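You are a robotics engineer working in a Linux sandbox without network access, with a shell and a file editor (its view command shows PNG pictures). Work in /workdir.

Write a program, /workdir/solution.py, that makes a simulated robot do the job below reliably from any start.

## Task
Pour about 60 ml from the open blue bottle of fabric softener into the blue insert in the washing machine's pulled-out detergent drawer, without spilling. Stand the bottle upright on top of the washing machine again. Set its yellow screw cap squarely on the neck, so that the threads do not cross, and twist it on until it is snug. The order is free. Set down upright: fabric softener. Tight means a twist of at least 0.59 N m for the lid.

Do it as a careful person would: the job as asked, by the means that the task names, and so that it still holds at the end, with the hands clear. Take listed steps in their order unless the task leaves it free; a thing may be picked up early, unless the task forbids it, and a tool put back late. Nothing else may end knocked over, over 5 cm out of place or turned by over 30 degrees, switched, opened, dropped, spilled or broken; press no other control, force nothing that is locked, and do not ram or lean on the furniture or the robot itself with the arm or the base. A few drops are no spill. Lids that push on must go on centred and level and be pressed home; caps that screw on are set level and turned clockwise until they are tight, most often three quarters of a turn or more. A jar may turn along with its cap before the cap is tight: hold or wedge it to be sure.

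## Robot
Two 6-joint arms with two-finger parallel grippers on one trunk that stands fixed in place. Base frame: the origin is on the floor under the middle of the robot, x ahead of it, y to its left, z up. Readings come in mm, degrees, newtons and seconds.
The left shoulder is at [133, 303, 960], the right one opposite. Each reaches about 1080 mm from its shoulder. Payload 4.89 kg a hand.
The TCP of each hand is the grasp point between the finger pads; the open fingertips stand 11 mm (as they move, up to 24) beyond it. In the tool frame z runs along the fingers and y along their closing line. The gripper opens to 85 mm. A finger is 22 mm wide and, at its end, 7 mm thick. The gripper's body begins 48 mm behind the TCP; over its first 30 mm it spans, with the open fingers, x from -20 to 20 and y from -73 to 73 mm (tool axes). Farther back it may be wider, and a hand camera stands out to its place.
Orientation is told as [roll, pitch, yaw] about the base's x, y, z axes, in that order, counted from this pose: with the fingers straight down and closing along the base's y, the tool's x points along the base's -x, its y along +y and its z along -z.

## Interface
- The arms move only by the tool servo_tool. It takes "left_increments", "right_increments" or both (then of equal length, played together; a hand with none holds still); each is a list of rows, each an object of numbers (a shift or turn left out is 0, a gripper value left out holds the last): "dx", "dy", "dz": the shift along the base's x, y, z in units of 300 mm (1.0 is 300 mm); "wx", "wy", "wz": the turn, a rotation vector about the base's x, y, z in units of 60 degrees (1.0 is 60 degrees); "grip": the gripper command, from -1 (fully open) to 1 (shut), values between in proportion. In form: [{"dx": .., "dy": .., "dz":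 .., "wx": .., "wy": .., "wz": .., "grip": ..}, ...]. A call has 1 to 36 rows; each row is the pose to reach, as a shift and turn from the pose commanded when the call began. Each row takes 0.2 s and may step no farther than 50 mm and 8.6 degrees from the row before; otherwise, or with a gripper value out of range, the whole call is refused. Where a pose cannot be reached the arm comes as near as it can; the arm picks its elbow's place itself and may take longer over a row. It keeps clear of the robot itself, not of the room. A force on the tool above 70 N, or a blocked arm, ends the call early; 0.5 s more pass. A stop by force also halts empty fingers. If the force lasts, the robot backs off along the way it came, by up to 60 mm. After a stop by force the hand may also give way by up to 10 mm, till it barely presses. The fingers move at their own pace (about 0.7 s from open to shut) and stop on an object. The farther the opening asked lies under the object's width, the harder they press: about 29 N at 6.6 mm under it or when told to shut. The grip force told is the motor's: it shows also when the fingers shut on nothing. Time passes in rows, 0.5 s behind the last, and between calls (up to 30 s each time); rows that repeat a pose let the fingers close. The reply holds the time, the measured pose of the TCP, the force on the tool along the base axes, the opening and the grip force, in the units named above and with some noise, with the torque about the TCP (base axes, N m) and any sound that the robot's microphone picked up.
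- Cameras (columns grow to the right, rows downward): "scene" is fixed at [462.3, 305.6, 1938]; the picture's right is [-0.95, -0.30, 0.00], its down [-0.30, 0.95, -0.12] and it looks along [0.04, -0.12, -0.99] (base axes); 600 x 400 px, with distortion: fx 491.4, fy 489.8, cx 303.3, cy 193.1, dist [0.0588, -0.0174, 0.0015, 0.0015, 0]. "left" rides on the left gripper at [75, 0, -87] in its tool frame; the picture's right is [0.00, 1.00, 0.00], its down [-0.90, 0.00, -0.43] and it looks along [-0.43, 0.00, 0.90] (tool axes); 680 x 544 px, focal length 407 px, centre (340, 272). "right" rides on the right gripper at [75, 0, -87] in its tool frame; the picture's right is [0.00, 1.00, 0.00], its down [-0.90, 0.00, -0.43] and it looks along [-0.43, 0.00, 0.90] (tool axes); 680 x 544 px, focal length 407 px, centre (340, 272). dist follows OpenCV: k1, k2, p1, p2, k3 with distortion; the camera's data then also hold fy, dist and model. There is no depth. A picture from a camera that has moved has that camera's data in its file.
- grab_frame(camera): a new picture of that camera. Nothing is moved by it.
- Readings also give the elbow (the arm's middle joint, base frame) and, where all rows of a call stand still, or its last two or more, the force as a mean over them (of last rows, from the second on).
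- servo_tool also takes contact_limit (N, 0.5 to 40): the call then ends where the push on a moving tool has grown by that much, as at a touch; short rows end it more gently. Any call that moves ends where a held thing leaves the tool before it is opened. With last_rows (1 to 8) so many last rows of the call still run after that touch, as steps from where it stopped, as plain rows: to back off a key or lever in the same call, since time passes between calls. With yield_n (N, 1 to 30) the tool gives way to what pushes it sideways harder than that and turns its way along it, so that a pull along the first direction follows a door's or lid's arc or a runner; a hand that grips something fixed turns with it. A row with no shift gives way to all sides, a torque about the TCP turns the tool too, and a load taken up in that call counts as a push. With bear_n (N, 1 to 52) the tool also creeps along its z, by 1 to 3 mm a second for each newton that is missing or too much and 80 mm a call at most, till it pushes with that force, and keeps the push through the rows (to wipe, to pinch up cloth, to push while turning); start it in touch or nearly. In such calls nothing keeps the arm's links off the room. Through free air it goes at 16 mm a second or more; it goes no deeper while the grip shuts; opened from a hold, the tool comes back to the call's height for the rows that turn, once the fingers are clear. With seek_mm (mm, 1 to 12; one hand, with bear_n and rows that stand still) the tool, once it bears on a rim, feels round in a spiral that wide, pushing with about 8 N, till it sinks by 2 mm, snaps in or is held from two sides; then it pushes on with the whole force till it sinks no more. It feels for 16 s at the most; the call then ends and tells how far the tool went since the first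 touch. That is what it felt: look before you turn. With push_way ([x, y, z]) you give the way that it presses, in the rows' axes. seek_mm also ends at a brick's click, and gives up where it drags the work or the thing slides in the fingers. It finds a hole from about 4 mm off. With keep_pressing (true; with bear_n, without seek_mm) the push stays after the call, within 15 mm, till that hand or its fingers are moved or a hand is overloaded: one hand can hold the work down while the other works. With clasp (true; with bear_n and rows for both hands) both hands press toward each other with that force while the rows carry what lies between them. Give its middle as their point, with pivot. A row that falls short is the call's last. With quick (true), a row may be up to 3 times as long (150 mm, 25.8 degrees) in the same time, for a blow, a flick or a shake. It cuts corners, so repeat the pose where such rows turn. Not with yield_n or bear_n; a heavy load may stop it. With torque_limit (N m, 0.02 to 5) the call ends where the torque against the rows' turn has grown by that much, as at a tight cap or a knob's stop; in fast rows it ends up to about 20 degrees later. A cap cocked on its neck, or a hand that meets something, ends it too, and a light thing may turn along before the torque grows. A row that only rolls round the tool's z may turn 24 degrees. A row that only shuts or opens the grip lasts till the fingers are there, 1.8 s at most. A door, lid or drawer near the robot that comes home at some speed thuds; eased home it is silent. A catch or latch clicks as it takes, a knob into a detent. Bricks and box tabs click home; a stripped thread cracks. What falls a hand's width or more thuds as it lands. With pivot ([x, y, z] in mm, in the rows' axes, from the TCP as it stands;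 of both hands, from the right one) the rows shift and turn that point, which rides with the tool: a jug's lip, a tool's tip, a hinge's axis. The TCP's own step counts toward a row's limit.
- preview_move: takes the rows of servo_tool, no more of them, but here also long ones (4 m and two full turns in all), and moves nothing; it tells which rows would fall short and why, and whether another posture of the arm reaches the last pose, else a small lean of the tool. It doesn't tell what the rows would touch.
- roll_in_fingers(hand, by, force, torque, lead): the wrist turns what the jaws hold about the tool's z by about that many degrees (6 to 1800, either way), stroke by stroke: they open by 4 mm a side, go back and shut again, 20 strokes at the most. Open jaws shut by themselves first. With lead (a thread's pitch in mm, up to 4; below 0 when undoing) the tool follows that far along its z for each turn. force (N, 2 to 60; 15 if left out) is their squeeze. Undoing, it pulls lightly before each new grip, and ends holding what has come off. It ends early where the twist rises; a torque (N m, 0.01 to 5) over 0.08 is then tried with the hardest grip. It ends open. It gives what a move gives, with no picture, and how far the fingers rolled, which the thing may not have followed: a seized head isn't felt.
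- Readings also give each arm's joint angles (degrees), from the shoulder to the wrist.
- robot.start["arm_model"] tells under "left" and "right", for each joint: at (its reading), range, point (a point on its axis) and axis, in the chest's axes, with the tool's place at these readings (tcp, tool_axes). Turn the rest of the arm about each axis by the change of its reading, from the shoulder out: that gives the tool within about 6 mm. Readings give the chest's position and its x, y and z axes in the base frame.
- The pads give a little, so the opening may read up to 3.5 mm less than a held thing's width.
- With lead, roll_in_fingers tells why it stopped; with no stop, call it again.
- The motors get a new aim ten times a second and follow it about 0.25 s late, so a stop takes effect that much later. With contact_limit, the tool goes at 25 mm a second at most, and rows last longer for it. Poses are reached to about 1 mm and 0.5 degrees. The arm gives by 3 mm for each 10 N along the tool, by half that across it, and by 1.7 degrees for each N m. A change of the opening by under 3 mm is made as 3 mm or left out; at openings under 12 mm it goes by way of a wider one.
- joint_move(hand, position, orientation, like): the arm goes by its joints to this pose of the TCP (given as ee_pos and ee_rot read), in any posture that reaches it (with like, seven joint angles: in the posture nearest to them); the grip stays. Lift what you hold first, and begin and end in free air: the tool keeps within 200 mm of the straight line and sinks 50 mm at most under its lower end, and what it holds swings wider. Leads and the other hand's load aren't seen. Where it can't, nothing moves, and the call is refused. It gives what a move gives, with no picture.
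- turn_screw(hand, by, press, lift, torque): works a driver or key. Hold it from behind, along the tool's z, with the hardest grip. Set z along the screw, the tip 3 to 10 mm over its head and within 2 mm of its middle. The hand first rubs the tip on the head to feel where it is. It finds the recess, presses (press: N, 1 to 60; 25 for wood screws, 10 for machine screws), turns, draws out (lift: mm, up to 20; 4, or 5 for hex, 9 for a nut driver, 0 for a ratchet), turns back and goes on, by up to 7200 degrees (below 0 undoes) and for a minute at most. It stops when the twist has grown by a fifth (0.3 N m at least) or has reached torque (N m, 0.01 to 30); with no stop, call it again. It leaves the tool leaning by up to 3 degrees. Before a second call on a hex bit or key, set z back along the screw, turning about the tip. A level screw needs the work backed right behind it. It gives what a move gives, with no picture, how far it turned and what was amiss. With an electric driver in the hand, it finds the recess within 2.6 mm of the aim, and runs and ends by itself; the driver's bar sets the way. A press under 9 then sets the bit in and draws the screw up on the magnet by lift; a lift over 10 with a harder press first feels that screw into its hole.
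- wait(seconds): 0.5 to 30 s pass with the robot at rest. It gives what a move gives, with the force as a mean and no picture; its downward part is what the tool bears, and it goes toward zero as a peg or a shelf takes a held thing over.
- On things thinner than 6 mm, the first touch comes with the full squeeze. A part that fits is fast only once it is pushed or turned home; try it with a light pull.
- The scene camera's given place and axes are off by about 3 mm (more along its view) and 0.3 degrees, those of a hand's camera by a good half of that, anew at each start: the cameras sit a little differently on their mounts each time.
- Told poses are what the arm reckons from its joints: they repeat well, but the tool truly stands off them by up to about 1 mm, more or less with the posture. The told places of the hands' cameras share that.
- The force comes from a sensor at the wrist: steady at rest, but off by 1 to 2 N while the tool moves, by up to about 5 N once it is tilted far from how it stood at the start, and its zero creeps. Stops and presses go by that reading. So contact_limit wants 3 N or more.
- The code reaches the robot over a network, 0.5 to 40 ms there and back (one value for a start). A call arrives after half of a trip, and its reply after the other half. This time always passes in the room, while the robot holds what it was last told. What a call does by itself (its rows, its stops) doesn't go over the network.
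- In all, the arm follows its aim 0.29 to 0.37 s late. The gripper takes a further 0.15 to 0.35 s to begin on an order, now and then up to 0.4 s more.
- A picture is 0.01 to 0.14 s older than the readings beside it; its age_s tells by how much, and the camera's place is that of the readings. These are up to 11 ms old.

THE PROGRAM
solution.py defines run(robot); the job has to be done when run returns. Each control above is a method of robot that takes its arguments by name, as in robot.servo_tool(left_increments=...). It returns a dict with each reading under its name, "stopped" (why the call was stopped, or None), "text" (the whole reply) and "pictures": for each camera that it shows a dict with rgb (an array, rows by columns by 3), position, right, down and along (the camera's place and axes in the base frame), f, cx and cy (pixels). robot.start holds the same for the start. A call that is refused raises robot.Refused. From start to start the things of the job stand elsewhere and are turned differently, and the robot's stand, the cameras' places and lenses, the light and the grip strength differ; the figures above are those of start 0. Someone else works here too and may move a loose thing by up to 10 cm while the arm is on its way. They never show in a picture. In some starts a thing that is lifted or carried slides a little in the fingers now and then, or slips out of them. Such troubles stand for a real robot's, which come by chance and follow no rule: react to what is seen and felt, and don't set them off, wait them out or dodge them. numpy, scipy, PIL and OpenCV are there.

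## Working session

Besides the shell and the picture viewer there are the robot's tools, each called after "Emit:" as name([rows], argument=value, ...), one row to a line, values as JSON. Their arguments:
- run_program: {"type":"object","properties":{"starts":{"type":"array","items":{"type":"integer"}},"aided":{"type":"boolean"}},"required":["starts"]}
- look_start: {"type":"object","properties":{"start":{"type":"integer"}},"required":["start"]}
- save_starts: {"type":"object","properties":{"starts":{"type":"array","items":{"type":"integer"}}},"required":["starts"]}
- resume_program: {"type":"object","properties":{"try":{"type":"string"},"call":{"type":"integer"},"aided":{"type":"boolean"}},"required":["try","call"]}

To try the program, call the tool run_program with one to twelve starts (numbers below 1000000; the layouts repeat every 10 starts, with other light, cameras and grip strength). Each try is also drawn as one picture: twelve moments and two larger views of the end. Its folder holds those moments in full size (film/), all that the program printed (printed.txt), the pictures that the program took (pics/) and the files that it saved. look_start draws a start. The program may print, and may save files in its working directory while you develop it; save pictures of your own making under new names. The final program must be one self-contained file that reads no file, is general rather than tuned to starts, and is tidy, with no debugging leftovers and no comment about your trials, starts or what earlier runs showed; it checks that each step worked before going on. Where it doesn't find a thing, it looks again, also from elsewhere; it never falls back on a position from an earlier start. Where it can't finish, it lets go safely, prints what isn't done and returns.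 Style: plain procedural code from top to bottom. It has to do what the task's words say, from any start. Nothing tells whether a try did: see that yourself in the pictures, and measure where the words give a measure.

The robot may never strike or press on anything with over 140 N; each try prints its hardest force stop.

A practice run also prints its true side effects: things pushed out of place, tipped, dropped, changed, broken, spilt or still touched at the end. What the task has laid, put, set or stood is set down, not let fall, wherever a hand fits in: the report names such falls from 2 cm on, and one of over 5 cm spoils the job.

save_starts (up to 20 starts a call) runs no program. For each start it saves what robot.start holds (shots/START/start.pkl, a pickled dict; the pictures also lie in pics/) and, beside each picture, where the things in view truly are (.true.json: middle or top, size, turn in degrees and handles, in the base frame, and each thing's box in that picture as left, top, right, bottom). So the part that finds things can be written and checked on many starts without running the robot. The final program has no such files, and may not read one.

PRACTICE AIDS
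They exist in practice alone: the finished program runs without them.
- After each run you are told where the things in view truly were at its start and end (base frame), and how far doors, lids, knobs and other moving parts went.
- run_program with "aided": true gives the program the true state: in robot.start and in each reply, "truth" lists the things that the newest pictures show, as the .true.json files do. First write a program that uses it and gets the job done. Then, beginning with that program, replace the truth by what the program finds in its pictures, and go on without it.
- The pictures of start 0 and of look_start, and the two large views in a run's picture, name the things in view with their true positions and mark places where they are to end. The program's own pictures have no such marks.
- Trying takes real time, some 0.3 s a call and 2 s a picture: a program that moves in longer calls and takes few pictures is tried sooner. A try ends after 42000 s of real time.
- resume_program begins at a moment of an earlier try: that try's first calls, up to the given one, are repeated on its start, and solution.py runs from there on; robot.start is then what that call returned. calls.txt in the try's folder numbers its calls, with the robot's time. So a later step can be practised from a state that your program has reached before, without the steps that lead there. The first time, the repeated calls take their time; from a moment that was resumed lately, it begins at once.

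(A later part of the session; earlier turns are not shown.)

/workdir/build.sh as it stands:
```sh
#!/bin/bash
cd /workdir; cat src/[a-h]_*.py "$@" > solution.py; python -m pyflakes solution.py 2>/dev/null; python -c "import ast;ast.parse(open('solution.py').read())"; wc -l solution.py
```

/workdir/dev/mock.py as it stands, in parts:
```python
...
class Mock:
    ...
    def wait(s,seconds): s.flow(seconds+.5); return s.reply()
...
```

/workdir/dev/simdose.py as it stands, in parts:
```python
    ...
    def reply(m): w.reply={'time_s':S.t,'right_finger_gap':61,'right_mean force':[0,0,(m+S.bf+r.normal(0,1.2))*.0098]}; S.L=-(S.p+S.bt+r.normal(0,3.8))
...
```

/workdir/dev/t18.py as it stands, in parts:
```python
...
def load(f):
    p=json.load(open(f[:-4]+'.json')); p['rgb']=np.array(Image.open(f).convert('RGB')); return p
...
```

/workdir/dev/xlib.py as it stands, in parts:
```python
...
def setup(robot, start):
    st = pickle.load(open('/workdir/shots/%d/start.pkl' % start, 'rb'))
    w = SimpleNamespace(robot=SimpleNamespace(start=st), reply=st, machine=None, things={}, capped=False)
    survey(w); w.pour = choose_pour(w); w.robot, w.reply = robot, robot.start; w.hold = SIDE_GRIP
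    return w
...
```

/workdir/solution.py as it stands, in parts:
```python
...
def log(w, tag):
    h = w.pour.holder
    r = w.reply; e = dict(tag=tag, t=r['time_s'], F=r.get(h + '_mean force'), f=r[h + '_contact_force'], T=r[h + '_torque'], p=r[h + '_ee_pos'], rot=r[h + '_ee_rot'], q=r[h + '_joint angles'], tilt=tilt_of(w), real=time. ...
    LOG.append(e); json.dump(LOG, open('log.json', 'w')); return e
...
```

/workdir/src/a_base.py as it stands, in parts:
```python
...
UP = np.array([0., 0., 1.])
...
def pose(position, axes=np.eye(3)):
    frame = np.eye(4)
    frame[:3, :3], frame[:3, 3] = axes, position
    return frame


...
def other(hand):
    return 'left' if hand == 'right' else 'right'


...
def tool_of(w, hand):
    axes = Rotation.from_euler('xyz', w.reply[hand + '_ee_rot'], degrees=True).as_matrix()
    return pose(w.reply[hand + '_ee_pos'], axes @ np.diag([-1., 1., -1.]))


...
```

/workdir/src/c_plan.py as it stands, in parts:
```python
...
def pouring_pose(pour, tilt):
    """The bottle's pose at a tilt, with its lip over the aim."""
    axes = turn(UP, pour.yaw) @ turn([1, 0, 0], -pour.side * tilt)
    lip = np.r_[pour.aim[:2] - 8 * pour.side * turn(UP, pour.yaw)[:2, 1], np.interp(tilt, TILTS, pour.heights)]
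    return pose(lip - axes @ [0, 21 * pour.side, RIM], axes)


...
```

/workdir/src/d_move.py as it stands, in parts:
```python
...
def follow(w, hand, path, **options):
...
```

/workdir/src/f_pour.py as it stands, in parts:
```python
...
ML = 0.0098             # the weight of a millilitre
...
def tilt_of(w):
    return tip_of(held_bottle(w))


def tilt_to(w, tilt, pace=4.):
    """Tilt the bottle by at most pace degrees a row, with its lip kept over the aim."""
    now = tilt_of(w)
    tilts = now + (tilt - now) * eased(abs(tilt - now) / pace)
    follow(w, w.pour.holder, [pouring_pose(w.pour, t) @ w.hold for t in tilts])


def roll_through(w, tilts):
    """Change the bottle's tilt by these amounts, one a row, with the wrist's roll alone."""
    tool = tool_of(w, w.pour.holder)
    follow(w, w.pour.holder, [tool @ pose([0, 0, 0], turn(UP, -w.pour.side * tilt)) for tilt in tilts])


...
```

```bash
cd /workdir; head -62 runs/007_start1/printed.txt | cut -c1-110; sed -n '/^def run/,$p' runs/007_start1/solution.py; head -30 runs/005_start1/printed.txt | cut -c1-120; tail -22 runs/007_start1/calls.txt | head -3; python - <<E
import json
from scipy.spatial.transform import Rotation as R
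import numpy as np
L=json.load(open('runs/013_start2/log.json')); p=None
for e in L:
    z=(R.from_euler('xyz',e['rot'],degrees=True).as_matrix()@np.diag([-1.,1,-1]))[:,2]
    if e['tag']!='bob' and p!=round(e['tilt']): print('%.1f %-5s tilt %.2f Tz %.3f'%(e['t'],e['tag'],e['tilt'],np.array(e['T'])@z)); p=round(e['tilt'])
E
```

```text
Sun Jan  3 04:14:42 2027
90.15 121.9 [-0.2, 1.6, -4.0] tilt 90.00 real 3.2
      122.9 [-0.38, 1.59, -4.14] -4.0 tilt 90.00 []
      123.9 [-0.39, 1.57, -4.14] -4.1 tilt 90.00 []
      124.9 [-0.39, 1.58, -4.15] -4.0 tilt 90.00 []
real 12.2
90.30 125.9 [-0.9, 1.6, -3.9] tilt 90.50 real 15.2
      126.9 [-0.94, 1.51, -4.1] -4.2 tilt 90.50 []
      127.9 [-0.92, 1.49, -4.09] -4.1 tilt 90.50 []
      128.9 [-0.96, 1.48, -4.12] -4.1 tilt 90.50 []
real 24.4
90.45 129.8 [-0.9, 1.5, -4.1] tilt 90.50 real 26.9
      130.8 [-0.92, 1.47, -4.13] -4.4 tilt 90.50 []
      131.8 [-0.94, 1.48, -4.13] -4.4 tilt 90.50 []
      132.8 [-0.92, 1.51, -4.15] -4.2 tilt 90.50 []
real 35.9
90.60 133.7 [-1.0, 1.2, -4.3] tilt 90.50 real 38.2
      134.7 [-0.94, 1.0, -4.23] -4.3 tilt 90.50 []
      135.7 [-0.96, 1.0, -4.23] -4.1 tilt 90.50 []
      136.7 [-0.98, 1.0, -4.23] -4.2 tilt 90.50 []
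real 46.8
90.75 137.7 [-0.9, 1.1, -4.2] tilt 90.50 real 49.3
      138.7 [-1.0, 1.04, -4.25] -4.2 tilt 90.50 []
      139.7 [-0.96, 1.02, -4.22] -4.2 tilt 90.50 []
      140.7 [-0.95, 1.04, -4.22] -4.2 tilt 90.50 []
real 58.2
90.90 141.6 [-0.8, 1.5, -3.9] tilt 91.10 real 115.5
      142.6 [-0.64, 1.31, -3.81] -3.8 tilt 91.10 []
      143.6 [-0.63, 1.32, -3.64] -3.5 tilt 91.10 []
      144.6 [-0.6, 1.32, -3.5] -3.6 tilt 91.10 []
      145.6 [-0.58, 1.33, -3.37] -3.4 tilt 91.10 []
      146.6 [-0.59, 1.32, -3.35] -3.4 tilt 91.10 []
      147.6 [-0.61, 1.3, -3.34] -3.1 tilt 91.10 []
real 748.3
91.05 148.5 [-0.7, 1.4, -3.3] tilt 91.10 real 750.6
      149.5 [-0.58, 1.3, -3.31] -3.2 tilt 91.10 []
      150.5 [-0.6, 1.26, -3.33] -3.2 tilt 91.10 []
      151.5 [-0.58, 1.29, -3.34] -3.3 tilt 91.10 []
real 758.4
91.20 152.4 [-0.5, 1.3, -3.5] tilt 91.10 real 760.5
      153.4 [-0.61, 1.26, -3.31] -3.4 tilt 91.10 []
      154.4 [-0.61, 1.29, -3.31] -3.3 tilt 91.10 []
      155.4 [-0.6, 1.28, -3.35] -3.3 tilt 91.10 []
real 768.8
91.35 156.3 [-0.7, 1.3, -3.3] tilt 91.10 real 771.1
      157.3 [-0.63, 1.3, -3.34] -3.2 tilt 91.10 []
      158.4 [-0.62, 1.28, -3.32] -3.3 tilt 91.10 []
      159.4 [-0.65, 1.29, -3.33] -3.4 tilt 91.10 []
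real 779.1
91.50 160.3 [-0.6, 1.3, -3.5] tilt 91.10 real 781.6
      161.3 [-0.61, 1.28, -3.26] -3.1 tilt 91.10 []
      162.3 [-0.62, 1.28, -3.06] -3.1 tilt 91.10 []
      163.3 [-0.63, 1.31, -3.08] -3.1 tilt 91.10 []
      164.3 [-0.64, 1.29, -3.08] -3.0 tilt 91.10 []
real 793.1
91.65 165.2 [-0.3, 1.1, -3.2] tilt 91.80 real 795.4
      166.2 [-0.36, 1.09, -3.19] -3.2 tilt 91.80 []
      167.2 [-0.37, 1.08, -3.18] -3.2 tilt 91.80 []
      168.2 [-0.38, 1.11, -3.17] -3.2 tilt 91.80 []
real 803.3
91.80 169.1 [-0.1, 1.1, -3.3] tilt 91.80 real 805.5
      170.1 [-0.34, 1.11, -3.17] -3.3 tilt 91.80 []
def run(robot):
    import time
    init(robot); T0 = time.time(); print(time.ctime())
    lip = np.array([454, -8]) - 10 * azdir(150)[:2]
    S['right'] = pour_pose(lip, 58, 90, 862)
    for t in np.arange(90.15, 92.3, 0.15):
        r = play('right', [pour_pose(lip, 58, t, 862)]); print('%.2f' % t, r['time_s'], r['right_contact_force'], 'tilt %.2f' % tilt_of(r), 'real %.1f' % (time.time() - T0))
        f = []
        for k in range(14):
            r = robot.wait(seconds=0.5); print('     ', r['time_s'], r['right_mean force'], r['right_contact_force'][2], 'tilt %.2f' % tilt_of(r), extra(r))
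            f.append(r['right_mean force'][2])
            if k >= 2 and f[-1] - f[-3] < 0.04: break
        g = robot.grab_frame(camera='left'); print('real %.1f' % (time.time() - T0))
    print(time.ctime())
jm t 3.0 p [533.5, 22.8, 1151.4] F [-0.5, 1.8, 0.5] mF None T [-0.14, -0.05, -0.13] gap 85.0 0.3 q [  9.  12.  96.  18. 
pre t 4.9 p [547.3, 101.7, 960.1] F [-0.2, 1.4, 0.8] mF None T [-0.16, -0.06, -0.08] gap 85.0 0.0 q [ 18.  31. 101.  42.
in t 7.2 p [566.3, 212.1, 960.4] F [0.2, 1.5, 0.6] mF None T [-0.13, -0.08, -0.07] gap 85.0 0.0 q [ 28.  40.  85.  35. -
grip t 9.4 p [566.1, 212.0, 960.4] F [-0.3, 1.2, 0.9] mF [-0.35, 1.16, 0.69] T [-0.14, -0.06, -0.01] gap 61.6 30.1 q [ 2
lift t 10.7 p [566.2, 211.8, 989.7] F [-0.1, 1.4, -4.5] mF None T [-0.11, -0.07, -0.11] gap 61.6 30.2 q [ 28.  38.  84. 
carry t 14.0 p [476.2, -31.2, 989.5] F [-0.6, 1.3, -4.0] mF None T [-0.13, 0.0, -0.21] gap 61.6 30.4 q [  9.   7. 131.  
w t 18.5 p [476.3, -30.9, 990.0] F [-0.7, 1.8, -4.0] mF [-0.68, 1.55, -3.91] T [-0.14, 0.02, -0.27] gap 61.6 30.4 q [ 10
tilt t 24.6 p [563.0, -85.8, 879.9] F [-0.8, 2.2, -3.0] mF None T [-0.18, 0.19, -0.28] gap 61.6 30.2 q [ -1.  29. 126.  
l t 27.3 p [329.4, 60.1, 1250.3] F [0.2, 0.4, -0.1] mF None T [-0.09, 0.03, 0.0] gap 85.0 0.1 q [36. -6. 80. 74. 90. 36.
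l t 29.4 p [339.6, 19.8, 999.5] F [-0.5, -0.5, 0.9] mF None T [0.06, -0.09, 0.02] gap 85.0 0.1 q [ 39.   1. 111. 111.  9
83 30.3 [-0.8, 1.5, -3.5]
83 31.3 [-0.82, 1.55, -3.65] [-0.13, 0.14, -0.25] [563.5, -85.9, 881.5] []
83 32.3 [-0.83, 1.51, -3.67] [-0.09, 0.12, -0.26] [563.5, -85.9, 881.5] []
83 33.3 [-0.79, 1.53, -3.69] [-0.12, 0.14, -0.23] [563.5, -85.9, 881.5] []
83 35.9 [-0.8, 1.54, -3.71] [-0.11, 0.14, -0.24] [563.5, -85.9, 881.5] []
83 38.4 [-0.81, 1.53, -3.71] [-0.11, 0.13, -0.25] [563.5, -85.9, 881.5] []
83 40.9 [-0.8, 1.53, -3.72] [-0.1, 0.12, -0.28] [563.5, -85.9, 881.5] []
84 41.8 [-0.5, 1.3, -4.0]
84 42.8 [-0.59, 1.38, -3.93] [-0.08, 0.09, -0.21] [562.9, -85.0, 881.7] []
84 43.8 [-0.59, 1.39, -3.96] [-0.1, 0.1, -0.2] [563.0, -85.0, 881.8] []
84 44.8 [-0.56, 1.39, -3.93] [-0.09, 0.1, -0.23] [563.0, -85.0, 881.8] []
84 47.3 [-0.59, 1.37, -3.95] [-0.1, 0.11, -0.23] [562.9, -85.0, 881.8] []
84 49.8 [-0.62, 1.36, -3.96] [-0.06, 0.08, -0.22] [563.0, -85.0, 881.8] []
84 52.3 [-0.62, 1.36, -3.96] [-0.08, 0.1, -0.19] [563.0, -85.0, 881.8] []
85 53.2 [-0.6, 1.2, -3.8]
85 54.2 [-0.57, 1.19, -3.91] [-0.09, 0.08, -0.19] [563.0, -85.0, 882.1] []
85 55.3 [-0.56, 1.19, -3.9] [-0.07, 0.06, -0.21] [563.0, -85.0, 882.0] []
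85 56.3 [-0.56, 1.21, -3.92] [-0.1, 0.08, -0.23] [563.0, -85.0, 882.0] []
85 58.8 [-0.57, 1.19, -3.89] [-0.12, 0.09, -0.2] [563.0, -85.0, 882.0] []
85 61.3 [-0.55, 1.2, -3.88] [-0.09, 0.08, -0.19] [563.0, -85.0, 882.0] []
140 168.2 s wait
141 168.2 s grab_frame
142 169.1 s servo_tool
54.2 start tilt 60.10 Tz 0.207
59.6 roll 0.50 tilt 61.00 Tz 0.202
65.0 roll 0.50 tilt 62.00 Tz 0.199
70.5 roll 0.50 tilt 63.10 Tz 0.198
75.9 roll 0.50 tilt 64.10 Tz 0.190
79.6 a     tilt 64.50 Tz 0.186
84.0 roll 0.50 tilt 65.50 Tz 0.192
85.0 a     tilt 65.40 Tz 0.192
86.8 roll 0.50 tilt 65.90 Tz 0.185
97.7 roll 0.25 tilt 66.90 Tz 0.182
105.8 roll 0.25 tilt 67.50 Tz 0.184
120.0 roll 0.25 tilt 68.90 Tz 0.188
123.5 roll 1.00 tilt 69.80 Tz 0.186
127.0 roll 1.00 tilt 70.70 Tz 0.194
130.5 roll 1.00 tilt 71.80 Tz 0.177
134.0 roll 1.00 tilt 72.80 Tz 0.190
137.5 roll 1.00 tilt 73.70 Tz 0.181
141.0 roll 1.00 tilt 74.90 Tz 0.165
144.5 roll -15.00 tilt 59.90 Tz 0.184
```

```bash
cd /workdir; cat >> dev/xlib.py <<'E'
_t0 = [time.time()]
def show(w, tag):
    h = w.pour.holder; e = log(w, tag); now = time.time(); e['dt'] = now - _t0[0]; e['Tz'] = float(np.array(e['T']) @ tool_of(w, h)[:3, 2])
    print('%.1f %-12s tilt %.2f F %s W %.0f Tz %.3f gap %.1f real %.0f' % (e['t'], tag, e['tilt'], '%.0f' % (e['F'][2] / ML) if e['F'] else '-', e['W'] / ML, e['Tz'], w.reply[h + '_finger_gap'], e['dt']), flush=True); _t0[0] = time.time(); return e
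E
cat > dev/x10.py <<'E'

def run(robot):
    w = setup(robot, 26); h = w.pour.holder; c = other(h); w.lifted = {}
    show(w, 'start')
    def shift(v):
        tool = tool_of(w, h); follow(w, h, [pose(v) @ tool, tool])
    ax = pouring_pose(w.pour, 90)[:3, 2]
    tests = [('to 89.7 p2.5', lambda: tilt_to(w, 89.7, 2.5)), ('back', lambda: tilt_to(w, 68)),
             ('to 89 p4', lambda: tilt_to(w, 89, 4)), ('back', lambda: tilt_to(w, 68)),
             ('to 88 p8', lambda: tilt_to(w, 88, 8)),
             ('wig 2', lambda: roll_through(w, [-2, 0])), ('wig 4', lambda: roll_through(w, [-4, 0])),
             ('bob 15', lambda: shift(15 * UP)), ('ax 5', lambda: shift(-5 * ax)), ('ax 12', lambda: shift(-12 * ax)),
             ('wig 8', lambda: roll_through(w, [-8, 0])), ('ax 25', lambda: shift(-25 * ax))]
    for tag, f in tests:
        f()
        if show(w, tag)['dt'] > 35: break
    else: return
    for k in range(3): roll_through(w, [0]); show(w, 'still')
    roll_through(w, [-.5]); show(w, 'roll -.5'); roll_through(w, [0]); show(w, 'still')
    for k in range(6): w.reply = robot.wait(seconds=4); show(w, 'wait')
    roll_through(w, [.5]); show(w, 'roll .5'); roll_through(w, [0]); show(w, 'still')
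E
./build.sh dev/xlib.py dev/x10.py
```

```text
1488 solution.py
```

Emit:
resume_program(try="026_start26", call=54)

```text
start 26: the program ran to its end; ended at 139 s after 14 calls; force stops 0; side effects: fabric softener tipped; fabric softener is still touched; picture: runs/029_start26/film.png
truly, at the start (base frame, mm): fabric softener middle [560.0, 230.0, 981.0], turned 173.0 degrees; detergent insert middle [500.0, 18.0, 766.0], turned -23.0 degrees; washing machine top top [690.0, 310.0, 850.0], turned -90.0 degrees
truly, at the end (base frame, mm): fabric softener middle [619.0, -54.0, 887.0], turned -121.0 degrees; detergent insert middle [500.0, 18.0, 766.0], turned -23.0 degrees; washing machine top top [690.0, 310.0, 850.0], turned -90.0 degrees; washing machine detergent drawer middle [504.0, -33.0, 763.0], slid to 170.0 (shut 0.0, open 170.0); washing machine programme dial middle [683.0, 68.0, 779.0], turned to 0.0 degrees (shut 0.0, open 300.0); lid middle [850.0, 220.0, 868.0], turned -90.0 degrees; washing machine door middle [688.0, 61.0, 510.0], turned to 0.0 degrees (shut 0.0, open 125.0)
truly, parts that move: washing machine programme dial turns from 0 (shut) to 300 (open) degrees: 0 at the start, 0 to 0 on the way, 0 at the end; washing machine detergent drawer slides from 0 (shut) to 170 (open) mm: 170 at the start, 170 to 170 on the way, 170 at the end; washing machine start key slides from 0 (shut) to 2 (open) mm: -0 at the start, -0 to -0 on the way, -0 at the end; washing machine power key slides from 0 (shut) to 2 (open) mm: -0 at the start, -0 to -0 on the way, -0 at the end; washing machine door turns from 0 (shut) to 125 (open) degrees: 0 at the start, 0 to 0 on the way, 0 at the end
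98.6 start        tilt 68.00 F -506 W 526 Tz 0.228 gap 60.8 real 209
106.3 to 89.7 p2.5 tilt 90.00 F - W 529 Tz 0.057 gap 60.8 real 188
107.1 still        tilt 90.00 F -551 W 516 Tz 0.055 gap 60.8 real 115
108.0 still        tilt 90.00 F -543 W 497 Tz 0.042 gap 60.8 real 125
108.8 still        tilt 90.00 F -540 W 495 Tz 0.056 gap 60.8 real 58
109.7 roll -.5     tilt 89.50 F - W 501 Tz 0.031 gap 60.8 real 7
110.5 still        tilt 89.50 F -502 W 501 Tz 0.034 gap 60.8 real 3
115.0 wait         tilt 89.50 F -495 W 492 Tz 0.028 gap 60.8 real 12
119.6 wait         tilt 89.50 F -494 W 496 Tz 0.036 gap 60.8 real 14
124.1 wait         tilt 89.50 F -496 W 505 Tz 0.030 gap 60.8 real 14
128.6 wait         tilt 89.50 F -493 W 501 Tz 0.038 gap 60.8 real 13
133.2 wait         tilt 89.50 F -483 W 501 Tz 0.034 gap 60.8 real 12
137.7 wait         tilt 89.50 F -474 W 486 Tz 0.036 gap 60.8 real 13
138.5 roll .5      tilt 90.00 F - W 492 Tz 0.030 gap 60.8 real 2
139.4 still        tilt 89.90 F -483 W 502 Tz 0.034 gap 60.8 real 2
```

```bash
cd /workdir; cat $(ls -d runs/* | tail -1)/printed.txt
```

```text
98.6 start        tilt 68.00 F -506 W 526 Tz 0.228 gap 60.8 real 209
106.3 to 89.7 p2.5 tilt 90.00 F - W 529 Tz 0.057 gap 60.8 real 188
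107.1 still        tilt 90.00 F -551 W 516 Tz 0.055 gap 60.8 real 115
108.0 still        tilt 90.00 F -543 W 497 Tz 0.042 gap 60.8 real 125
108.8 still        tilt 90.00 F -540 W 495 Tz 0.056 gap 60.8 real 58
109.7 roll -.5     tilt 89.50 F - W 501 Tz 0.031 gap 60.8 real 7
110.5 still        tilt 89.50 F -502 W 501 Tz 0.034 gap 60.8 real 3
115.0 wait         tilt 89.50 F -495 W 492 Tz 0.028 gap 60.8 real 12
119.6 wait         tilt 89.50 F -494 W 496 Tz 0.036 gap 60.8 real 14
124.1 wait         tilt 89.50 F -496 W 505 Tz 0.030 gap 60.8 real 14
128.6 wait         tilt 89.50 F -493 W 501 Tz 0.038 gap 60.8 real 13
133.2 wait         tilt 89.50 F -483 W 501 Tz 0.034 gap 60.8 real 12
137.7 wait         tilt 89.50 F -474 W 486 Tz 0.036 gap 60.8 real 13
138.5 roll .5      tilt 90.00 F - W 492 Tz 0.030 gap 60.8 real 2
139.4 still        tilt 89.90 F -483 W 502 Tz 0.034 gap 60.8 real 2
```

```bash
cd /workdir; cat > dev/x11.py <<'E'

def run(robot):
    w = setup(robot, 26); h = w.pour.holder; c = other(h); w.lifted = {}
    show(w, 'start')
    woke = 0
    while tilt_of(w) < 88.4 and woke < 4:
        roll_through(w, [1.2]); e = show(w, 'step')
        if e['dt'] > 30: woke += 1
        elif not woke:
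            for k in range(2): roll_through(w, [0]); show(w, '   still')
E
./build.sh dev/xlib.py dev/x11.py
```

```text
1477 solution.py
```

Emit:
resume_program(try="026_start26", call=54)

```text
start 26: the program ran to its end; ended at 139 s after 43 calls; force stops 0; side effects: fabric softener tipped; fabric softener is still touched; picture: runs/030_start26/film.png
truly, at the start (base frame, mm): fabric softener middle [560.0, 230.0, 981.0], turned 173.0 degrees; detergent insert middle [500.0, 18.0, 766.0], turned -23.0 degrees; washing machine top top [690.0, 310.0, 850.0], turned -90.0 degrees
truly, at the end (base frame, mm): fabric softener middle [621.0, -49.0, 896.0], turned -120.0 degrees; detergent insert middle [500.0, 18.0, 766.0], turned -23.0 degrees; washing machine top top [690.0, 310.0, 850.0], turned -90.0 degrees; washing machine programme dial middle [683.0, 68.0, 779.0], turned to 0.0 degrees (shut 0.0, open 300.0); washing machine detergent drawer middle [504.0, -33.0, 763.0], slid to 170.0 (shut 0.0, open 170.0); lid middle [850.0, 220.0, 868.0], turned -90.0 degrees; washing machine door middle [688.0, 61.0, 510.0], turned to 0.0 degrees (shut 0.0, open 125.0)
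truly, parts that move: washing machine programme dial turns from 0 (shut) to 300 (open) degrees: 0 at the start, 0 to 0 on the way, 0 at the end; washing machine detergent drawer slides from 0 (shut) to 170 (open) mm: 170 at the start, 170 to 170 on the way, 170 at the end; washing machine door turns from 0 (shut) to 125 (open) degrees: 0 at the start, 0 to 0 on the way, 0 at the end
Tz 0.247 gap 60.8 real 2
108.2 step         tilt 71.70 F - W 532 Tz 0.210 gap 60.8 real 2
109.1    still     tilt 71.60 F -532 W 528 Tz 0.208 gap 60.8 real 2
109.9    still     tilt 71.60 F -536 W 516 Tz 0.215 gap 60.8 real 2
110.8 step         tilt 72.90 F - W 528 Tz 0.215 gap 60.8 real 2
111.6    still     tilt 72.90 F -500 W 522 Tz 0.213 gap 60.8 real 2
112.4    still     tilt 72.90 F -494 W 529 Tz 0.241 gap 60.8 real 2
113.3 step         tilt 74.30 F - W 547 Tz 0.222 gap 60.8 real 2
114.1    still     tilt 74.40 F -507 W 541 Tz 0.221 gap 60.8 real 2
115.0    still     tilt 74.30 F -505 W 537 Tz 0.219 gap 60.8 real 2
115.8 step         tilt 75.20 F - W 529 Tz 0.210 gap 60.8 real 2
116.6    still     tilt 75.20 F -492 W 533 Tz 0.222 gap 60.8 real 2
117.5    still     tilt 75.20 F -489 W 539 Tz 0.216 gap 60.8 real 2
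118.3 step         tilt 76.50 F - W 520 Tz 0.195 gap 60.8 real 2
119.2    still     tilt 76.50 F -519 W 536 Tz 0.197 gap 60.8 real 2
120.0    still     tilt 76.50 F -521 W 526 Tz 0.197 gap 60.8 real 2
120.8 step         tilt 77.80 F - W 515 Tz 0.196 gap 60.8 real 2
121.7    still     tilt 77.80 F -517 W 524 Tz 0.199 gap 60.8 real 2
122.5    still     tilt 77.80 F -515 W 524 Tz 0.196 gap 60.8 real 2
123.4 step         tilt 78.80 F - W 517 Tz 0.182 gap 60.8 real 2
124.2    still     tilt 78.80 F -518 W 526 Tz 0.186 gap 60.8 real 2
125.0    still     tilt 78.80 F -518 W 523 Tz 0.185 gap 60.8 real 2
125.9 step         tilt 80.20 F - W 532 Tz 0.181 gap 60.8 real 2
126.7    still     tilt 80.20 F -511 W 531 Tz 0.159 gap 60.8 real 2
127.6    still     tilt 80.20 F -512 W 532 Tz 0.181 gap 60.8 real 2
128.4 step         tilt 81.50 F - W 515 Tz 0.149 gap 60.8 real 2
129.2    still     tilt 81.50 F -509 W 524 Tz 0.138 gap 60.8 real 2
130.1    still     tilt 81.50 F -504 W 528 Tz 0.157 gap 60.8 real 2
130.9 step         tilt 82.60 F - W 536 Tz 0.145 gap 60.8 real 2
131.8    still     tilt 82.60 F -492 W 527 Tz 0.145 gap 60.8 real 2
132.6    still     tilt 82.60 F -495 W 518 Tz 0.153 gap 60.8 real 2
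133.5 step         tilt 83.80 F - W 527 Tz 0.138 gap 60.8 real 2
134.4    still     tilt 83.80 F -472 W 521 Tz 0.150 gap 60.8 real 2
135.2    still     tilt 83.80 F -473 W 523 Tz 0.144 gap 60.8 real 2
136.1 step         tilt 84.80 F - W 529 Tz 0.131 gap 60.8 real 54
136.9 step         tilt 86.40 F - W 516 Tz 0.116 gap 60.8 real 96
137.8 step         tilt 87.40 F - W 515 Tz 0.087 gap 60.8 real 99
138.6 step         tilt 88.70 F - W 514 Tz 0.086 gap 60.8 real 98
```

```bash
cd /workdir; python - <<E
import json,glob,numpy as np
L=json.load(open(sorted(glob.glob('runs/*'))[-1]+'/log.json')); out=[]
for e in L:
    if e['tag']=='   still': out[-1][1].append(e['Tz']); out[-1][2].append(round(e['dt'],1))
    else: out.append([e['tilt'],[e['Tz']],[round(e['dt'],1)]])
for t,z,d in out: print('%.1f %.3f'%(t,np.mean(z)),d)
E
```

```text
Traceback (most recent call last):
  File "<stdin>", line 5, in <module>
KeyError: 'Tz'
```

```bash
cd /workdir && ls && ls src dev && cat build.sh && wc -l src/* && cat src/a_base.py
```

```text
build.sh
dev
pics
runs
shots
solution.py
src
start0
dev:
a.png
alt.py
b.png
crop.py
dbg1.py
dbg2.py
e1.py
e2.py
e3.py
e4.py
e5.py
e6.py
lib0.py
log.sh
many.sh
mock.py
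mont.py
nopour.py
ov.py
ov_left.png
ov_right.png
ov_scene.png
pic_at.py
resume.py
showlog.py
simdose.py
simdose2.py
sub.py
t1.py
t10.py
t11.py
t12.py
t13.py
t14.py
t15.py
t16.py
t17.py
t18.py
t2.py
t3.py
t4.py
t5.py
t6.py
t7.py
t8.py
t9.py
trace.py
x1.py
x10.py
x11.py
x2.py
x3.py
x4.py
x5.py
x6.py
x7.py
x8.py
x9.py
xlib.py

src:
a_base.py
b_see.py
c_plan.py
d_move.py
e_steps.py
f_pour.py
g_cap.py
h_run.py
#!/bin/bash
cd /workdir; cat src/[a-h]_*.py "$@" > solution.py; python -m pyflakes solution.py 2>/dev/null; python -c "import ast;ast.parse(open('solution.py').read())"; wc -l solution.py
  298 src/a_base.py
  201 src/b_see.py
  263 src/c_plan.py
  109 src/d_move.py
  220 src/e_steps.py
  157 src/f_pour.py
  118 src/g_cap.py
   71 src/h_run.py
 1437 total
"""Pour fabric softener into the washing machine's drawer, stand the bottle back and screw its cap on.

One hand (the holder) grips the bottle from the side, pours by rolling and steadies the bottle afterwards.
The other (the capper) works from above: it watches, turns the bottle by its neck if need be, and fits the cap.
Units are mm, degrees, N and s. Poses are 4 x 4 matrices in the base frame; `w` holds what is known of the world.
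"""
import warnings
from itertools import islice, product
from types import SimpleNamespace

import cv2
import numpy as np
from scipy.optimize import least_squares
from scipy.spatial.transform import Rotation

warnings.filterwarnings('ignore', 'Gimbal lock')     # a level hand has many equal sets of Euler angles

HANDS = ('right', 'left')
UP = np.array([0., 0., 1.])

DOSE = 60.              # ml
TWIST = 0.78            # N m, safely above the 0.59 that counts as tight
TOP = 850.              # height of the washing machine's top
INSERT_FOOT = 741.      # height of the drawer's floor
MOUTH = 237.            # heights over the bottle's foot: the mouth as it shows in pictures,
RIM = 263.              # the rim that the cap meets and the liquid runs over,
NECK = 244.             # and where the neck is gripped from above
CAP_HALF = 18.          # half the cap's height; its frame lies at its middle, with z toward its closed end
CAP_RADIUS = 24.2
CAP_SEAT = 11.          # how far the cap's middle sinks under the rim before the thread takes it
SHORT = 10.             # a grip from above stays this far short of the spot that it is meant for

# Boxes in the machine's frame: origin under its front left corner, x along the front, y toward the wall.
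FURNITURE = np.array([[[0, 0, 0], [1200, 500, TOP]],               # washing machine and dryer
                      [[197, -50, 0], [1200, 0, 815]],             # their dials and doors
                      [[15, -200, 0], [197, -148, 817]],           # the drawer's front and handle
                      [[-3000, -3000, 0], [3000, 3000, 797]],      # the drawer and all else that is low
                      [[-3000, 500, 0], [3000, 3000, 3000]]])      # the wall
MAST = np.array([[-115, -35, 0], [-45, 35, 2000]])                 # on the robot's trunk, in the base frame
# Upright cylinders (x, radius, height) that enclose each loose thing with room to spare.
BULK = {'bottle': [(-23, 42, 215), (23, 42, 215), (0, 28, RIM + 3)], 'cap': [(0, 36, 26)],
        'soap': [(0, 39, 140), (0, 28, 186)]}


class Trouble(Exception):
    """A step did not work out."""


# ---------------------------------------------------------------- geometry

def turn(axis, degrees):
    return Rotation.from_rotvec(np.radians(degrees) * np.asarray(axis, float)).as_matrix()


def pose(position, axes=np.eye(3)):
    frame = np.eye(4)
    frame[:3, :3], frame[:3, 3] = axes, position
    return frame


def standing(x, y, yaw=0., z=TOP):
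    return pose([x, y, z], turn(UP, yaw))


def resting(x, y, yaw=0., tip=0):
    """The cap's pose on the top: upright (tip 0), lying with its closed end toward the yaw (90) or upside down (180)."""
    return pose([x, y, TOP + (CAP_RADIUS if tip == 90 else CAP_HALF)], turn(UP, yaw) @ turn([0, 1, 0], tip))


def tip_of(frame):
    return np.degrees(np.arccos(np.clip(frame[2, 2], -1, 1)))


def lies(cap):
    return 45 < tip_of(cap) < 135


def yaw_of(frame):
    return np.degrees(np.arctan2(frame[1, 0], frame[0, 0]))


def place(frames, points):
    """Points given in each of the frames, in the frames' parent."""
    return np.asarray(points, float) @ np.swapaxes(frames[..., :3, :3], -1, -2) + frames[..., None, :3, 3]


def raised(frame, height):
    return pose(height * UP) @ frame


def backed(tool, distance):
    """The tool's pose drawn back along its fingers."""
    return tool @ pose([0, 0, -distance])


def from_above(position, yaw, lean=0.):
    """A pose with the fingers down, leaning toward the yaw that the hand's camera faces."""
    return pose(position, turn(UP, yaw) @ turn([0, 1, 0], 180 - lean))


def difference(a, b):
    """Shift and rotation vector that lead from pose a to pose b."""
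    return b[:3, 3] - a[:3, 3], np.degrees(Rotation.from_matrix(b[:3, :3] @ a[:3, :3].T).as_rotvec())


def distance(a, b):
    return np.linalg.norm(a[:3, 3] - b[:3, 3])


def between(a, b, parts):
    """Poses at these parts of the straight way from a to b."""
    shift, rotation = difference(a, b)
    frames = np.tile(a, (len(parts), 1, 1))
    frames[:, :3, :3] = turn(np.outer(parts, rotation), 1) @ a[:3, :3]
    frames[:, :3, 3] += np.outer(parts, shift)
    return frames


def eased(steps):
    """Parts of a way, from rest to rest, none of which is longer than the steps-th part."""
    count = int(np.pi / 2 * steps) + 1
    return (1 - np.cos(np.pi * np.arange(1, count + 1) / count)) / 2


def route(*poses, step=45.):
    """Poses on straight lines through the given ones, at most step mm and a sixth as many degrees apart."""
    legs = []
    for a, b in zip(poses, poses[1:]):
        shift, rotation = np.linalg.norm(difference(a, b), axis=1)
        legs.append(between(a, b, eased(max(shift, 6 * rotation) / step)))
    return np.concatenate(legs)


def rings(sections, squareness=1., count=24):
    """Points on level ovals, each given as (height, half length, half width)."""
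    angle = np.linspace(0, 2 * np.pi, count, endpoint=False)
    x, y = (np.sign(v) * np.abs(v) ** (1 / squareness) for v in (np.cos(angle), np.sin(angle)))
    return np.vstack([np.column_stack([a * x, b * y, np.full(count, z)]) for z, a, b in sections])


SIDE_GRIP = pose([-10, 0, 110], [[0, 0, 1], [0, -1, 0], [1, 0, 0]])    # the holder's tool in the bottle's frame
BOTTLE_HULL = rings([(0, 56, 33), (70, 56, 33), (135, 56, 33), (195, 56, 33), (230, 23, 23), (RIM, 23, 23)], 1.3, 12)
CAP_HULL = rings([(z, CAP_RADIUS, CAP_RADIUS) for z in (-CAP_HALF, CAP_HALF)], count=8)
HULLS = {'bottle': BOTTLE_HULL, 'cap': CAP_HULL}


# ---------------------------------------------------------------- the arms

SHOULDER = np.array([60., -420., 960.])     # of the right arm; the left arm is its mirror image
UPPER_ARM, FOREARM, WRIST_SIDE, WRIST_LINK, HAND_LENGTH = 425., 392., 134., 100., 242.
JOINT_LIMITS = np.array([[-165, -90, 20, -60, 22, -170], [165, 105, 146, 265, 135, 170]])
# Spheres (x, y, z, radius) round the gripper and its camera, in the tool's frame.
HAND_SPHERES = np.array([[0, 0, -95, 46], [85, 0, -100, 34], [-50, 0, -75, 28], [0, 48, -40, 28], [0, -48, -40, 28],
                         [0, 44, 2, 15], [0, -44, 2, 15]], float)
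TRUNK_END, FOREARM_END, WRIST_END = 7, 12, 17       # where these parts end in the list of an arm's spheres


def mirror(hand):
    return np.array([1., 1. if hand == 'right' else -1., 1.])


def dot(a, b):
    return (a * b).sum(-1)


def joints_for(hand, tools, wrist):
    """Joint angles for tool poses, elbow up, NaN where out of reach. wrist is the sign of the fifth joint."""
    tools = np.asarray(tools).reshape(-1, 4, 4)
    x, z, tcp = (tools[:, :3, k] * mirror(hand) for k in (0, 2, 3))
    centre = tcp - HAND_LENGTH * z - SHOULDER
    with np.errstate(invalid='ignore', divide='ignore'):
        pan = np.arctan2(centre[:, 1], centre[:, 0]) - np.arcsin(WRIST_SIDE / np.hypot(centre[:, 0], centre[:, 1]))
        out = np.column_stack([np.cos(pan), np.sin(pan), 0 * pan])
        side = np.cross(UP, out)
        bend = wrist * np.arccos(dot(z, side))
        link = np.cross(z, side) / np.sin(bend)[:, None]
        end = centre - WRIST_LINK * link
        far, high = dot(end, out), end[:, 2]
        elbow = np.arccos((far ** 2 + high ** 2 - UPPER_ARM ** 2 - FOREARM ** 2) / (2 * UPPER_ARM * FOREARM))
        lift = np.arctan2(far, high) - np.arctan2(FOREARM * np.sin(elbow), UPPER_ARM + FOREARM * np.cos(elbow))
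        nod = (lift + elbow - np.arctan2(-link[:, 2], dot(link, out)) + 1.3) % (2 * np.pi) - 1.3
        roll = np.arctan2(-dot(x, np.cross(z, link)), -dot(x, link))
    return np.degrees(np.column_stack([pan, lift, elbow, nod, bend, roll]))


def arm_spheres(hand, joints, load=()):
    """Centres (one set for each row of joints) and radii of spheres round the arm, its hand and the load."""
    pan, lift, elbow, nod, bend, roll = np.radians(np.atleast_2d(joints)).T[:, :, None]
    out = np.hstack([np.cos(pan), np.sin(pan), 0 * pan])
    side = np.cross(UP, out)
    upper, fore, link, across = (out * np.sin(a) + UP * np.cos(a) for a in
                                 (lift, lift + elbow, lift + elbow - nod + np.pi / 2, lift + elbow - nod + np.pi))
    z = across * np.sin(bend) + side * np.cos(bend)
    x = -link * np.cos(roll) - np.cross(z, link) * np.sin(roll)
    knee = SHOULDER + UPPER_ARM * upper
    end = knee + FOREARM * fore
    centre = end + WRIST_SIDE * side + WRIST_LINK * link
    spheres = [(SHOULDER + 0 * z, 90), (SHOULDER - 100 * UP + 0 * z, 90)]
    spheres += [(SHOULDER + 138 * side + t * UPPER_ARM * upper, 78) for t in (0, .25, .5, .75, 1)]
    spheres += [(knee + 7 * side + t * FOREARM * fore, r) for t, r in ((0, 75), (.2, 60), (.4, 60), (.6, 60), (.8, 60))]
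    spheres += [(end - 5 * side, 65), (end + WRIST_SIDE * side - 12 * link, 65), (centre - 12 * z, 63),
                (centre + 50 * z, 55), (centre + 100 * z, 55)]
    x, z, tcp = x * mirror(hand), z * mirror(hand), (centre + HAND_LENGTH * z) * mirror(hand)
    carried = np.vstack([HAND_SPHERES, *load])
    centres = np.concatenate([np.stack([c for c, _ in spheres], 1) * mirror(hand),
                              tcp[:, None] + carried[:, :3] @ np.stack([x, np.cross(z, x), z], 1)], 1)
    return centres, np.r_[[r for _, r in spheres], carried[:, 3]]


def tools_for(hand, joints):
    """The tool's pose for each row of joints, from where the ends of its axes and its origin go."""
    points = arm_spheres(hand, joints, [np.eye(4)])[0][:, -4:]
    return np.array([pose(ends[3], (ends[:3] - ends[3]).T) for ends in points])


def load_of(hull, grip, margin):
    """Spheres round a held thing, in the tool's frame. grip is the tool's pose in the thing's frame."""
    return [np.column_stack([place(np.linalg.inv(grip), hull), np.full(len(hull), margin)])]


def sphere_gap(a, b):
    """Least gap between two sets of spheres, for each row of the first."""
    square = dot(a[0], a[0])[:, :, None] + dot(b[0], b[0])[:, None] - 2 * a[0] @ np.swapaxes(b[0], 1, 2)
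    return (np.sqrt(np.abs(square)) - a[1][:, None] - b[1]).min((1, 2))


def box_gap(points, box):
    beyond = np.maximum(box[0] - points, points - box[1])
    return np.linalg.norm(np.maximum(beyond, 0), axis=-1) + np.minimum(beyond.max(-1), 0)


def room_round(w, hand, joints, things, load=()):
    """For each row of joints, the room that the arm keeps from the furniture, the things and itself."""
    centres, radii = arm_spheres(hand, joints, load)
    local = place(np.linalg.inv(w.machine), centres)
    gaps = [box_gap(local, box) for box in FURNITURE] + [box_gap(centres, MAST)]
    for name, frame in things.items():
        for x, radius, height in BULK[name]:
            offset = centres - place(frame, [[x, 0, 0]])
            aside, above = np.hypot(offset[..., 0], offset[..., 1]) - radius, offset[..., 2] - height
            gaps.append(np.hypot(np.maximum(aside, 0), np.maximum(above, 0)))
    room = (np.min(gaps, 0) - radii)[:, TRUNK_END - 3:].min(1)
    for near, far in ((TRUNK_END, FOREARM_END), (FOREARM_END, WRIST_END)):
        room = np.minimum(room, sphere_gap((centres[:, :near], radii[:near]), (centres[:, far:], radii[far:])))
    return room


def clearance(w, hand, joints, things, load=()):
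    """The room round the arm or its distance from joint limits and singular postures, whichever is less."""
    angles = np.array(joints)
    angles[:, 4] = np.abs(angles[:, 4])
    slack = 3 * np.minimum(angles - JOINT_LIMITS[0], JOINT_LIMITS[1] - angles).min(1)
    slopes = np.radians(np.cumsum(angles[:, 1:4] * [1, 1, -1], 1) + [0, 0, 90])
    reach = np.sin(slopes) @ [UPPER_ARM, FOREARM, WRIST_LINK]
    return np.nan_to_num(np.min([room_round(w, hand, joints, things, load), slack, reach - 100], 0), nan=-1000.)


def swept(hand, joints, load=()):
    """All the spheres that an arm passes through, as one set."""
    centres, radii = arm_spheres(hand, joints, load)
    return centres.reshape(1, -1, 3), np.tile(radii, len(centres))


def other(hand):
    return 'left' if hand == 'right' else 'right'


def without(w, *names):
    """The things on the top that are in the way, leaving out those named."""
    return {name: frame for name, frame in w.things.items() if name in BULK and name not in names}


def tool_of(w, hand):
    axes = Rotation.from_euler('xyz', w.reply[hand + '_ee_rot'], degrees=True).as_matrix()
    return pose(w.reply[hand + '_ee_pos'], axes @ np.diag([-1., 1., -1.]))


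def joints_of(w, hand):
    return np.delete(w.reply[hand + '_joint angles'], 2)[None]


def wrist_of(w, hand):
    return np.sign(joints_of(w, hand)[0, 4])


def body_of(w, hand):
    return arm_spheres(hand, joints_of(w, hand))


def is_holding(w, hand):
    return w.reply[hand + '_finger_gap'] > 20 and w.reply[hand + '_grasp_force'] > 8


def busy_arm(w, hand):
    """The other arm's spheres if it holds something and so cannot make way for this hand, else None."""
    return body_of(w, other(hand)) if is_holding(w, other(hand)) else None
```

```bash
cd /workdir && cat src/f_pour.py
```

```text
# ---------------------------------------------------------------- pouring

ML = 0.0098             # the weight of a millilitre
SENSOR = 0.138          # m from the wrist's force sensor to the TCP
SHORTFALL = 8.          # ml that may be missing from the dose
TILT_STEP = 0.5         # the smallest step that the wrist follows surely
BURST = 18.             # ml that such a step lets out of the level bottle,
STREAM = 10.            # at about so many ml/s
TAIL = 6.               # ml that still drip while the bottle is tilted back


def load_on(w):
    """What the level holder bears, in ml. It is told by the torque at the wrist, which drifts less than the force."""
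    holder = w.pour.holder
    along = tool_of(w, holder)[:3, 2]
    torque = w.reply[holder + '_torque'] + np.cross(SENSOR * along, w.reply[holder + '_contact_force'])
    return torque @ np.cross(UP, along) / (SENSOR - SIDE_GRIP[0, 3] / 1000) / ML


def weigh(w, count):
    """The holder's mean load over a number of small moves, each of which leaves the sensor with another error."""
    loads = []
    for _ in range(count):
        tool = tool_of(w, w.pour.holder)
        follow(w, w.pour.holder, [raised(tool, 5), tool, tool, tool])
        loads.append(load_on(w))
    return np.mean(loads)


def tilt_of(w):
    return tip_of(held_bottle(w))


def tilt_to(w, tilt, pace=4.):
    """Tilt the bottle by at most pace degrees a row, with its lip kept over the aim."""
    now = tilt_of(w)
    tilts = now + (tilt - now) * eased(abs(tilt - now) / pace)
    follow(w, w.pour.holder, [pouring_pose(w.pour, t) @ w.hold for t in tilts])


def roll_through(w, tilts):
    """Change the bottle's tilt by these amounts, one a row, with the wrist's roll alone."""
    tool = tool_of(w, w.pour.holder)
    follow(w, w.pour.holder, [tool @ pose([0, 0, 0], turn(UP, -w.pour.side * tilt)) for tilt in tilts])


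def go_watch(w):
    """Take the capper to where its camera sees the insert, or at least out of the way of the pour."""
    capper = other(w.pour.holder)
    for watch in watch_poses(w, w.pour)[:12]:
        way = way_to(w, capper, watch, without(w), 1, body_of(w, w.pour.holder))
        if way is not None:
            return go_along(w, capper, way)
    make_way(w, capper, pour_sweep(w.pour))


def aim_at_insert(w):
    """Aim for where the insert shows now."""
    for camera in (other(w.pour.holder), 'scene'):
        seen = best_sighting(w, look(w, camera), 'insert')
        if seen is not None:
            w.things['insert'] = seen
            if np.linalg.norm(pouring_aim(w) - w.pour.aim) > 20:
                raise Trouble('the insert is not where it was')
            w.pour.aim = pouring_aim(w)
            return
    raise Trouble('cannot see the insert')


def check_hold(w):
    """See how the bottle sits in the fingers now, in case it has slid."""
    def slid(numbers):
        return pose(SIDE_GRIP[:3, 3] + [numbers[0], 0, numbers[1]], turn([0, 1, 0], numbers[2])) @ pose(-SIDE_GRIP[:3, 3])

    tool = tool_of(w, w.pour.holder)
    for camera in (other(w.pour.holder), 'scene'):
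        bottle = held_thing_in(*look(w, camera), 'bottle', tool @ np.linalg.inv(w.hold), slid)
        if bottle is not None:
            w.hold = np.linalg.inv(bottle) @ tool
            return
    raise Trouble('cannot see the bottle in the hand')


def line_up(w, tilt):
    """Bring the lip of the tilted bottle over the insert as both show now."""
    w.gap = w.reply[w.pour.holder + '_finger_gap']
    aim_at_insert(w)
    check_hold(w)
    tilt_to(w, tilt)


def has_slid(w):
    """Whether the fingers' gap has changed since the bottle was lined up."""
    return abs(w.reply[w.pour.holder + '_finger_gap'] - w.gap) > .9


def follow_stream(w, full):
    """Keep still and count what leaves, until the stream has broken off or has to be cut. Returns its rate.

    At rest the force follows the stream closely, but misses its beginning, which has to be guessed.
    The fall of the load below full tells the whole amount, but coarsely. The two are blended.
    """
    before, readings, rate = w.poured, [], 0.
    while len(readings) < 5 or rate > 3 and len(readings) < 20:
        roll_through(w, [0])
        readings.append((w.reply['time_s'], w.reply[w.pour.holder + '_mean force'][2] / ML, full - load_on(w)))
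        times, forces, lost = np.array(readings).T
        rates = np.diff(forces) / np.diff(times)
        flowed = forces[-1] - forces[0] + rates[0] if len(rates) and rates.max() > 3 else 0.
        if has_slid(w):
            w.poured = before + max(flowed, 0)
            return 0.
        w.poured = (before + flowed + np.mean(lost - forces) + forces[-1]) / 2
        rate = rates[-1] if len(rates) else 0.
        if rate > STREAM and DOSE - TAIL - w.poured < 1.3 * rate:
            return rate
    return 0.


def trickle(w, full):
    """Let the liquid out step by step, the last of it by time, and tilt back. Returns the tilt to go on from."""
    rate = follow_stream(w, full)
    for _ in range(14):
        if rate or has_slid(w) or DOSE - TAIL - w.poured < BURST:
            break
        roll_through(w, [TILT_STEP])
        rate = follow_stream(w, full)
    seconds = 0. if has_slid(w) else np.clip((DOSE - TAIL - w.poured) / max(rate, STREAM), 0, 2)
    rows = [0] * int(max(seconds - .3, 0) / .2) if rate else [TILT_STEP] * round(seconds / .2)
    reached = tilt_of(w) + max(rows, default=0)
    w.poured += seconds * max(rate, STREAM) + TAIL
    roll_through(w, rows + [-2, -4, -6])
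    return reached - TILT_STEP * (2 if has_slid(w) else rate > 0)


def pour_into_insert(w):
    """Pour what is missing from the dose, weigh how much that was, and top up while it is too little."""
    if not carry_bottle(w, pouring_pose(w.pour, 0)):
        raise Trouble('the bottle has slipped in the fingers')
    go_watch(w)
    tilt = min(88.5 - (weigh(w, 3) - w.tare - 430) / 55, 92)      # a fuller bottle runs over sooner
    safe = tilt - 20
    tilt_to(w, safe)
    line_up(w, safe)
    full = weigh(w, 14) + w.poured
    for _ in range(6):
        if has_slid(w):
            line_up(w, safe)
        tilt_to(w, tilt, 2.5)
        tilt = trickle(w, full)
        tilt_to(w, safe)
        w.poured = full - weigh(w, 14)
        if w.poured > DOSE - SHORTFALL:
            return
    raise Trouble('too little comes out of the bottle')
```

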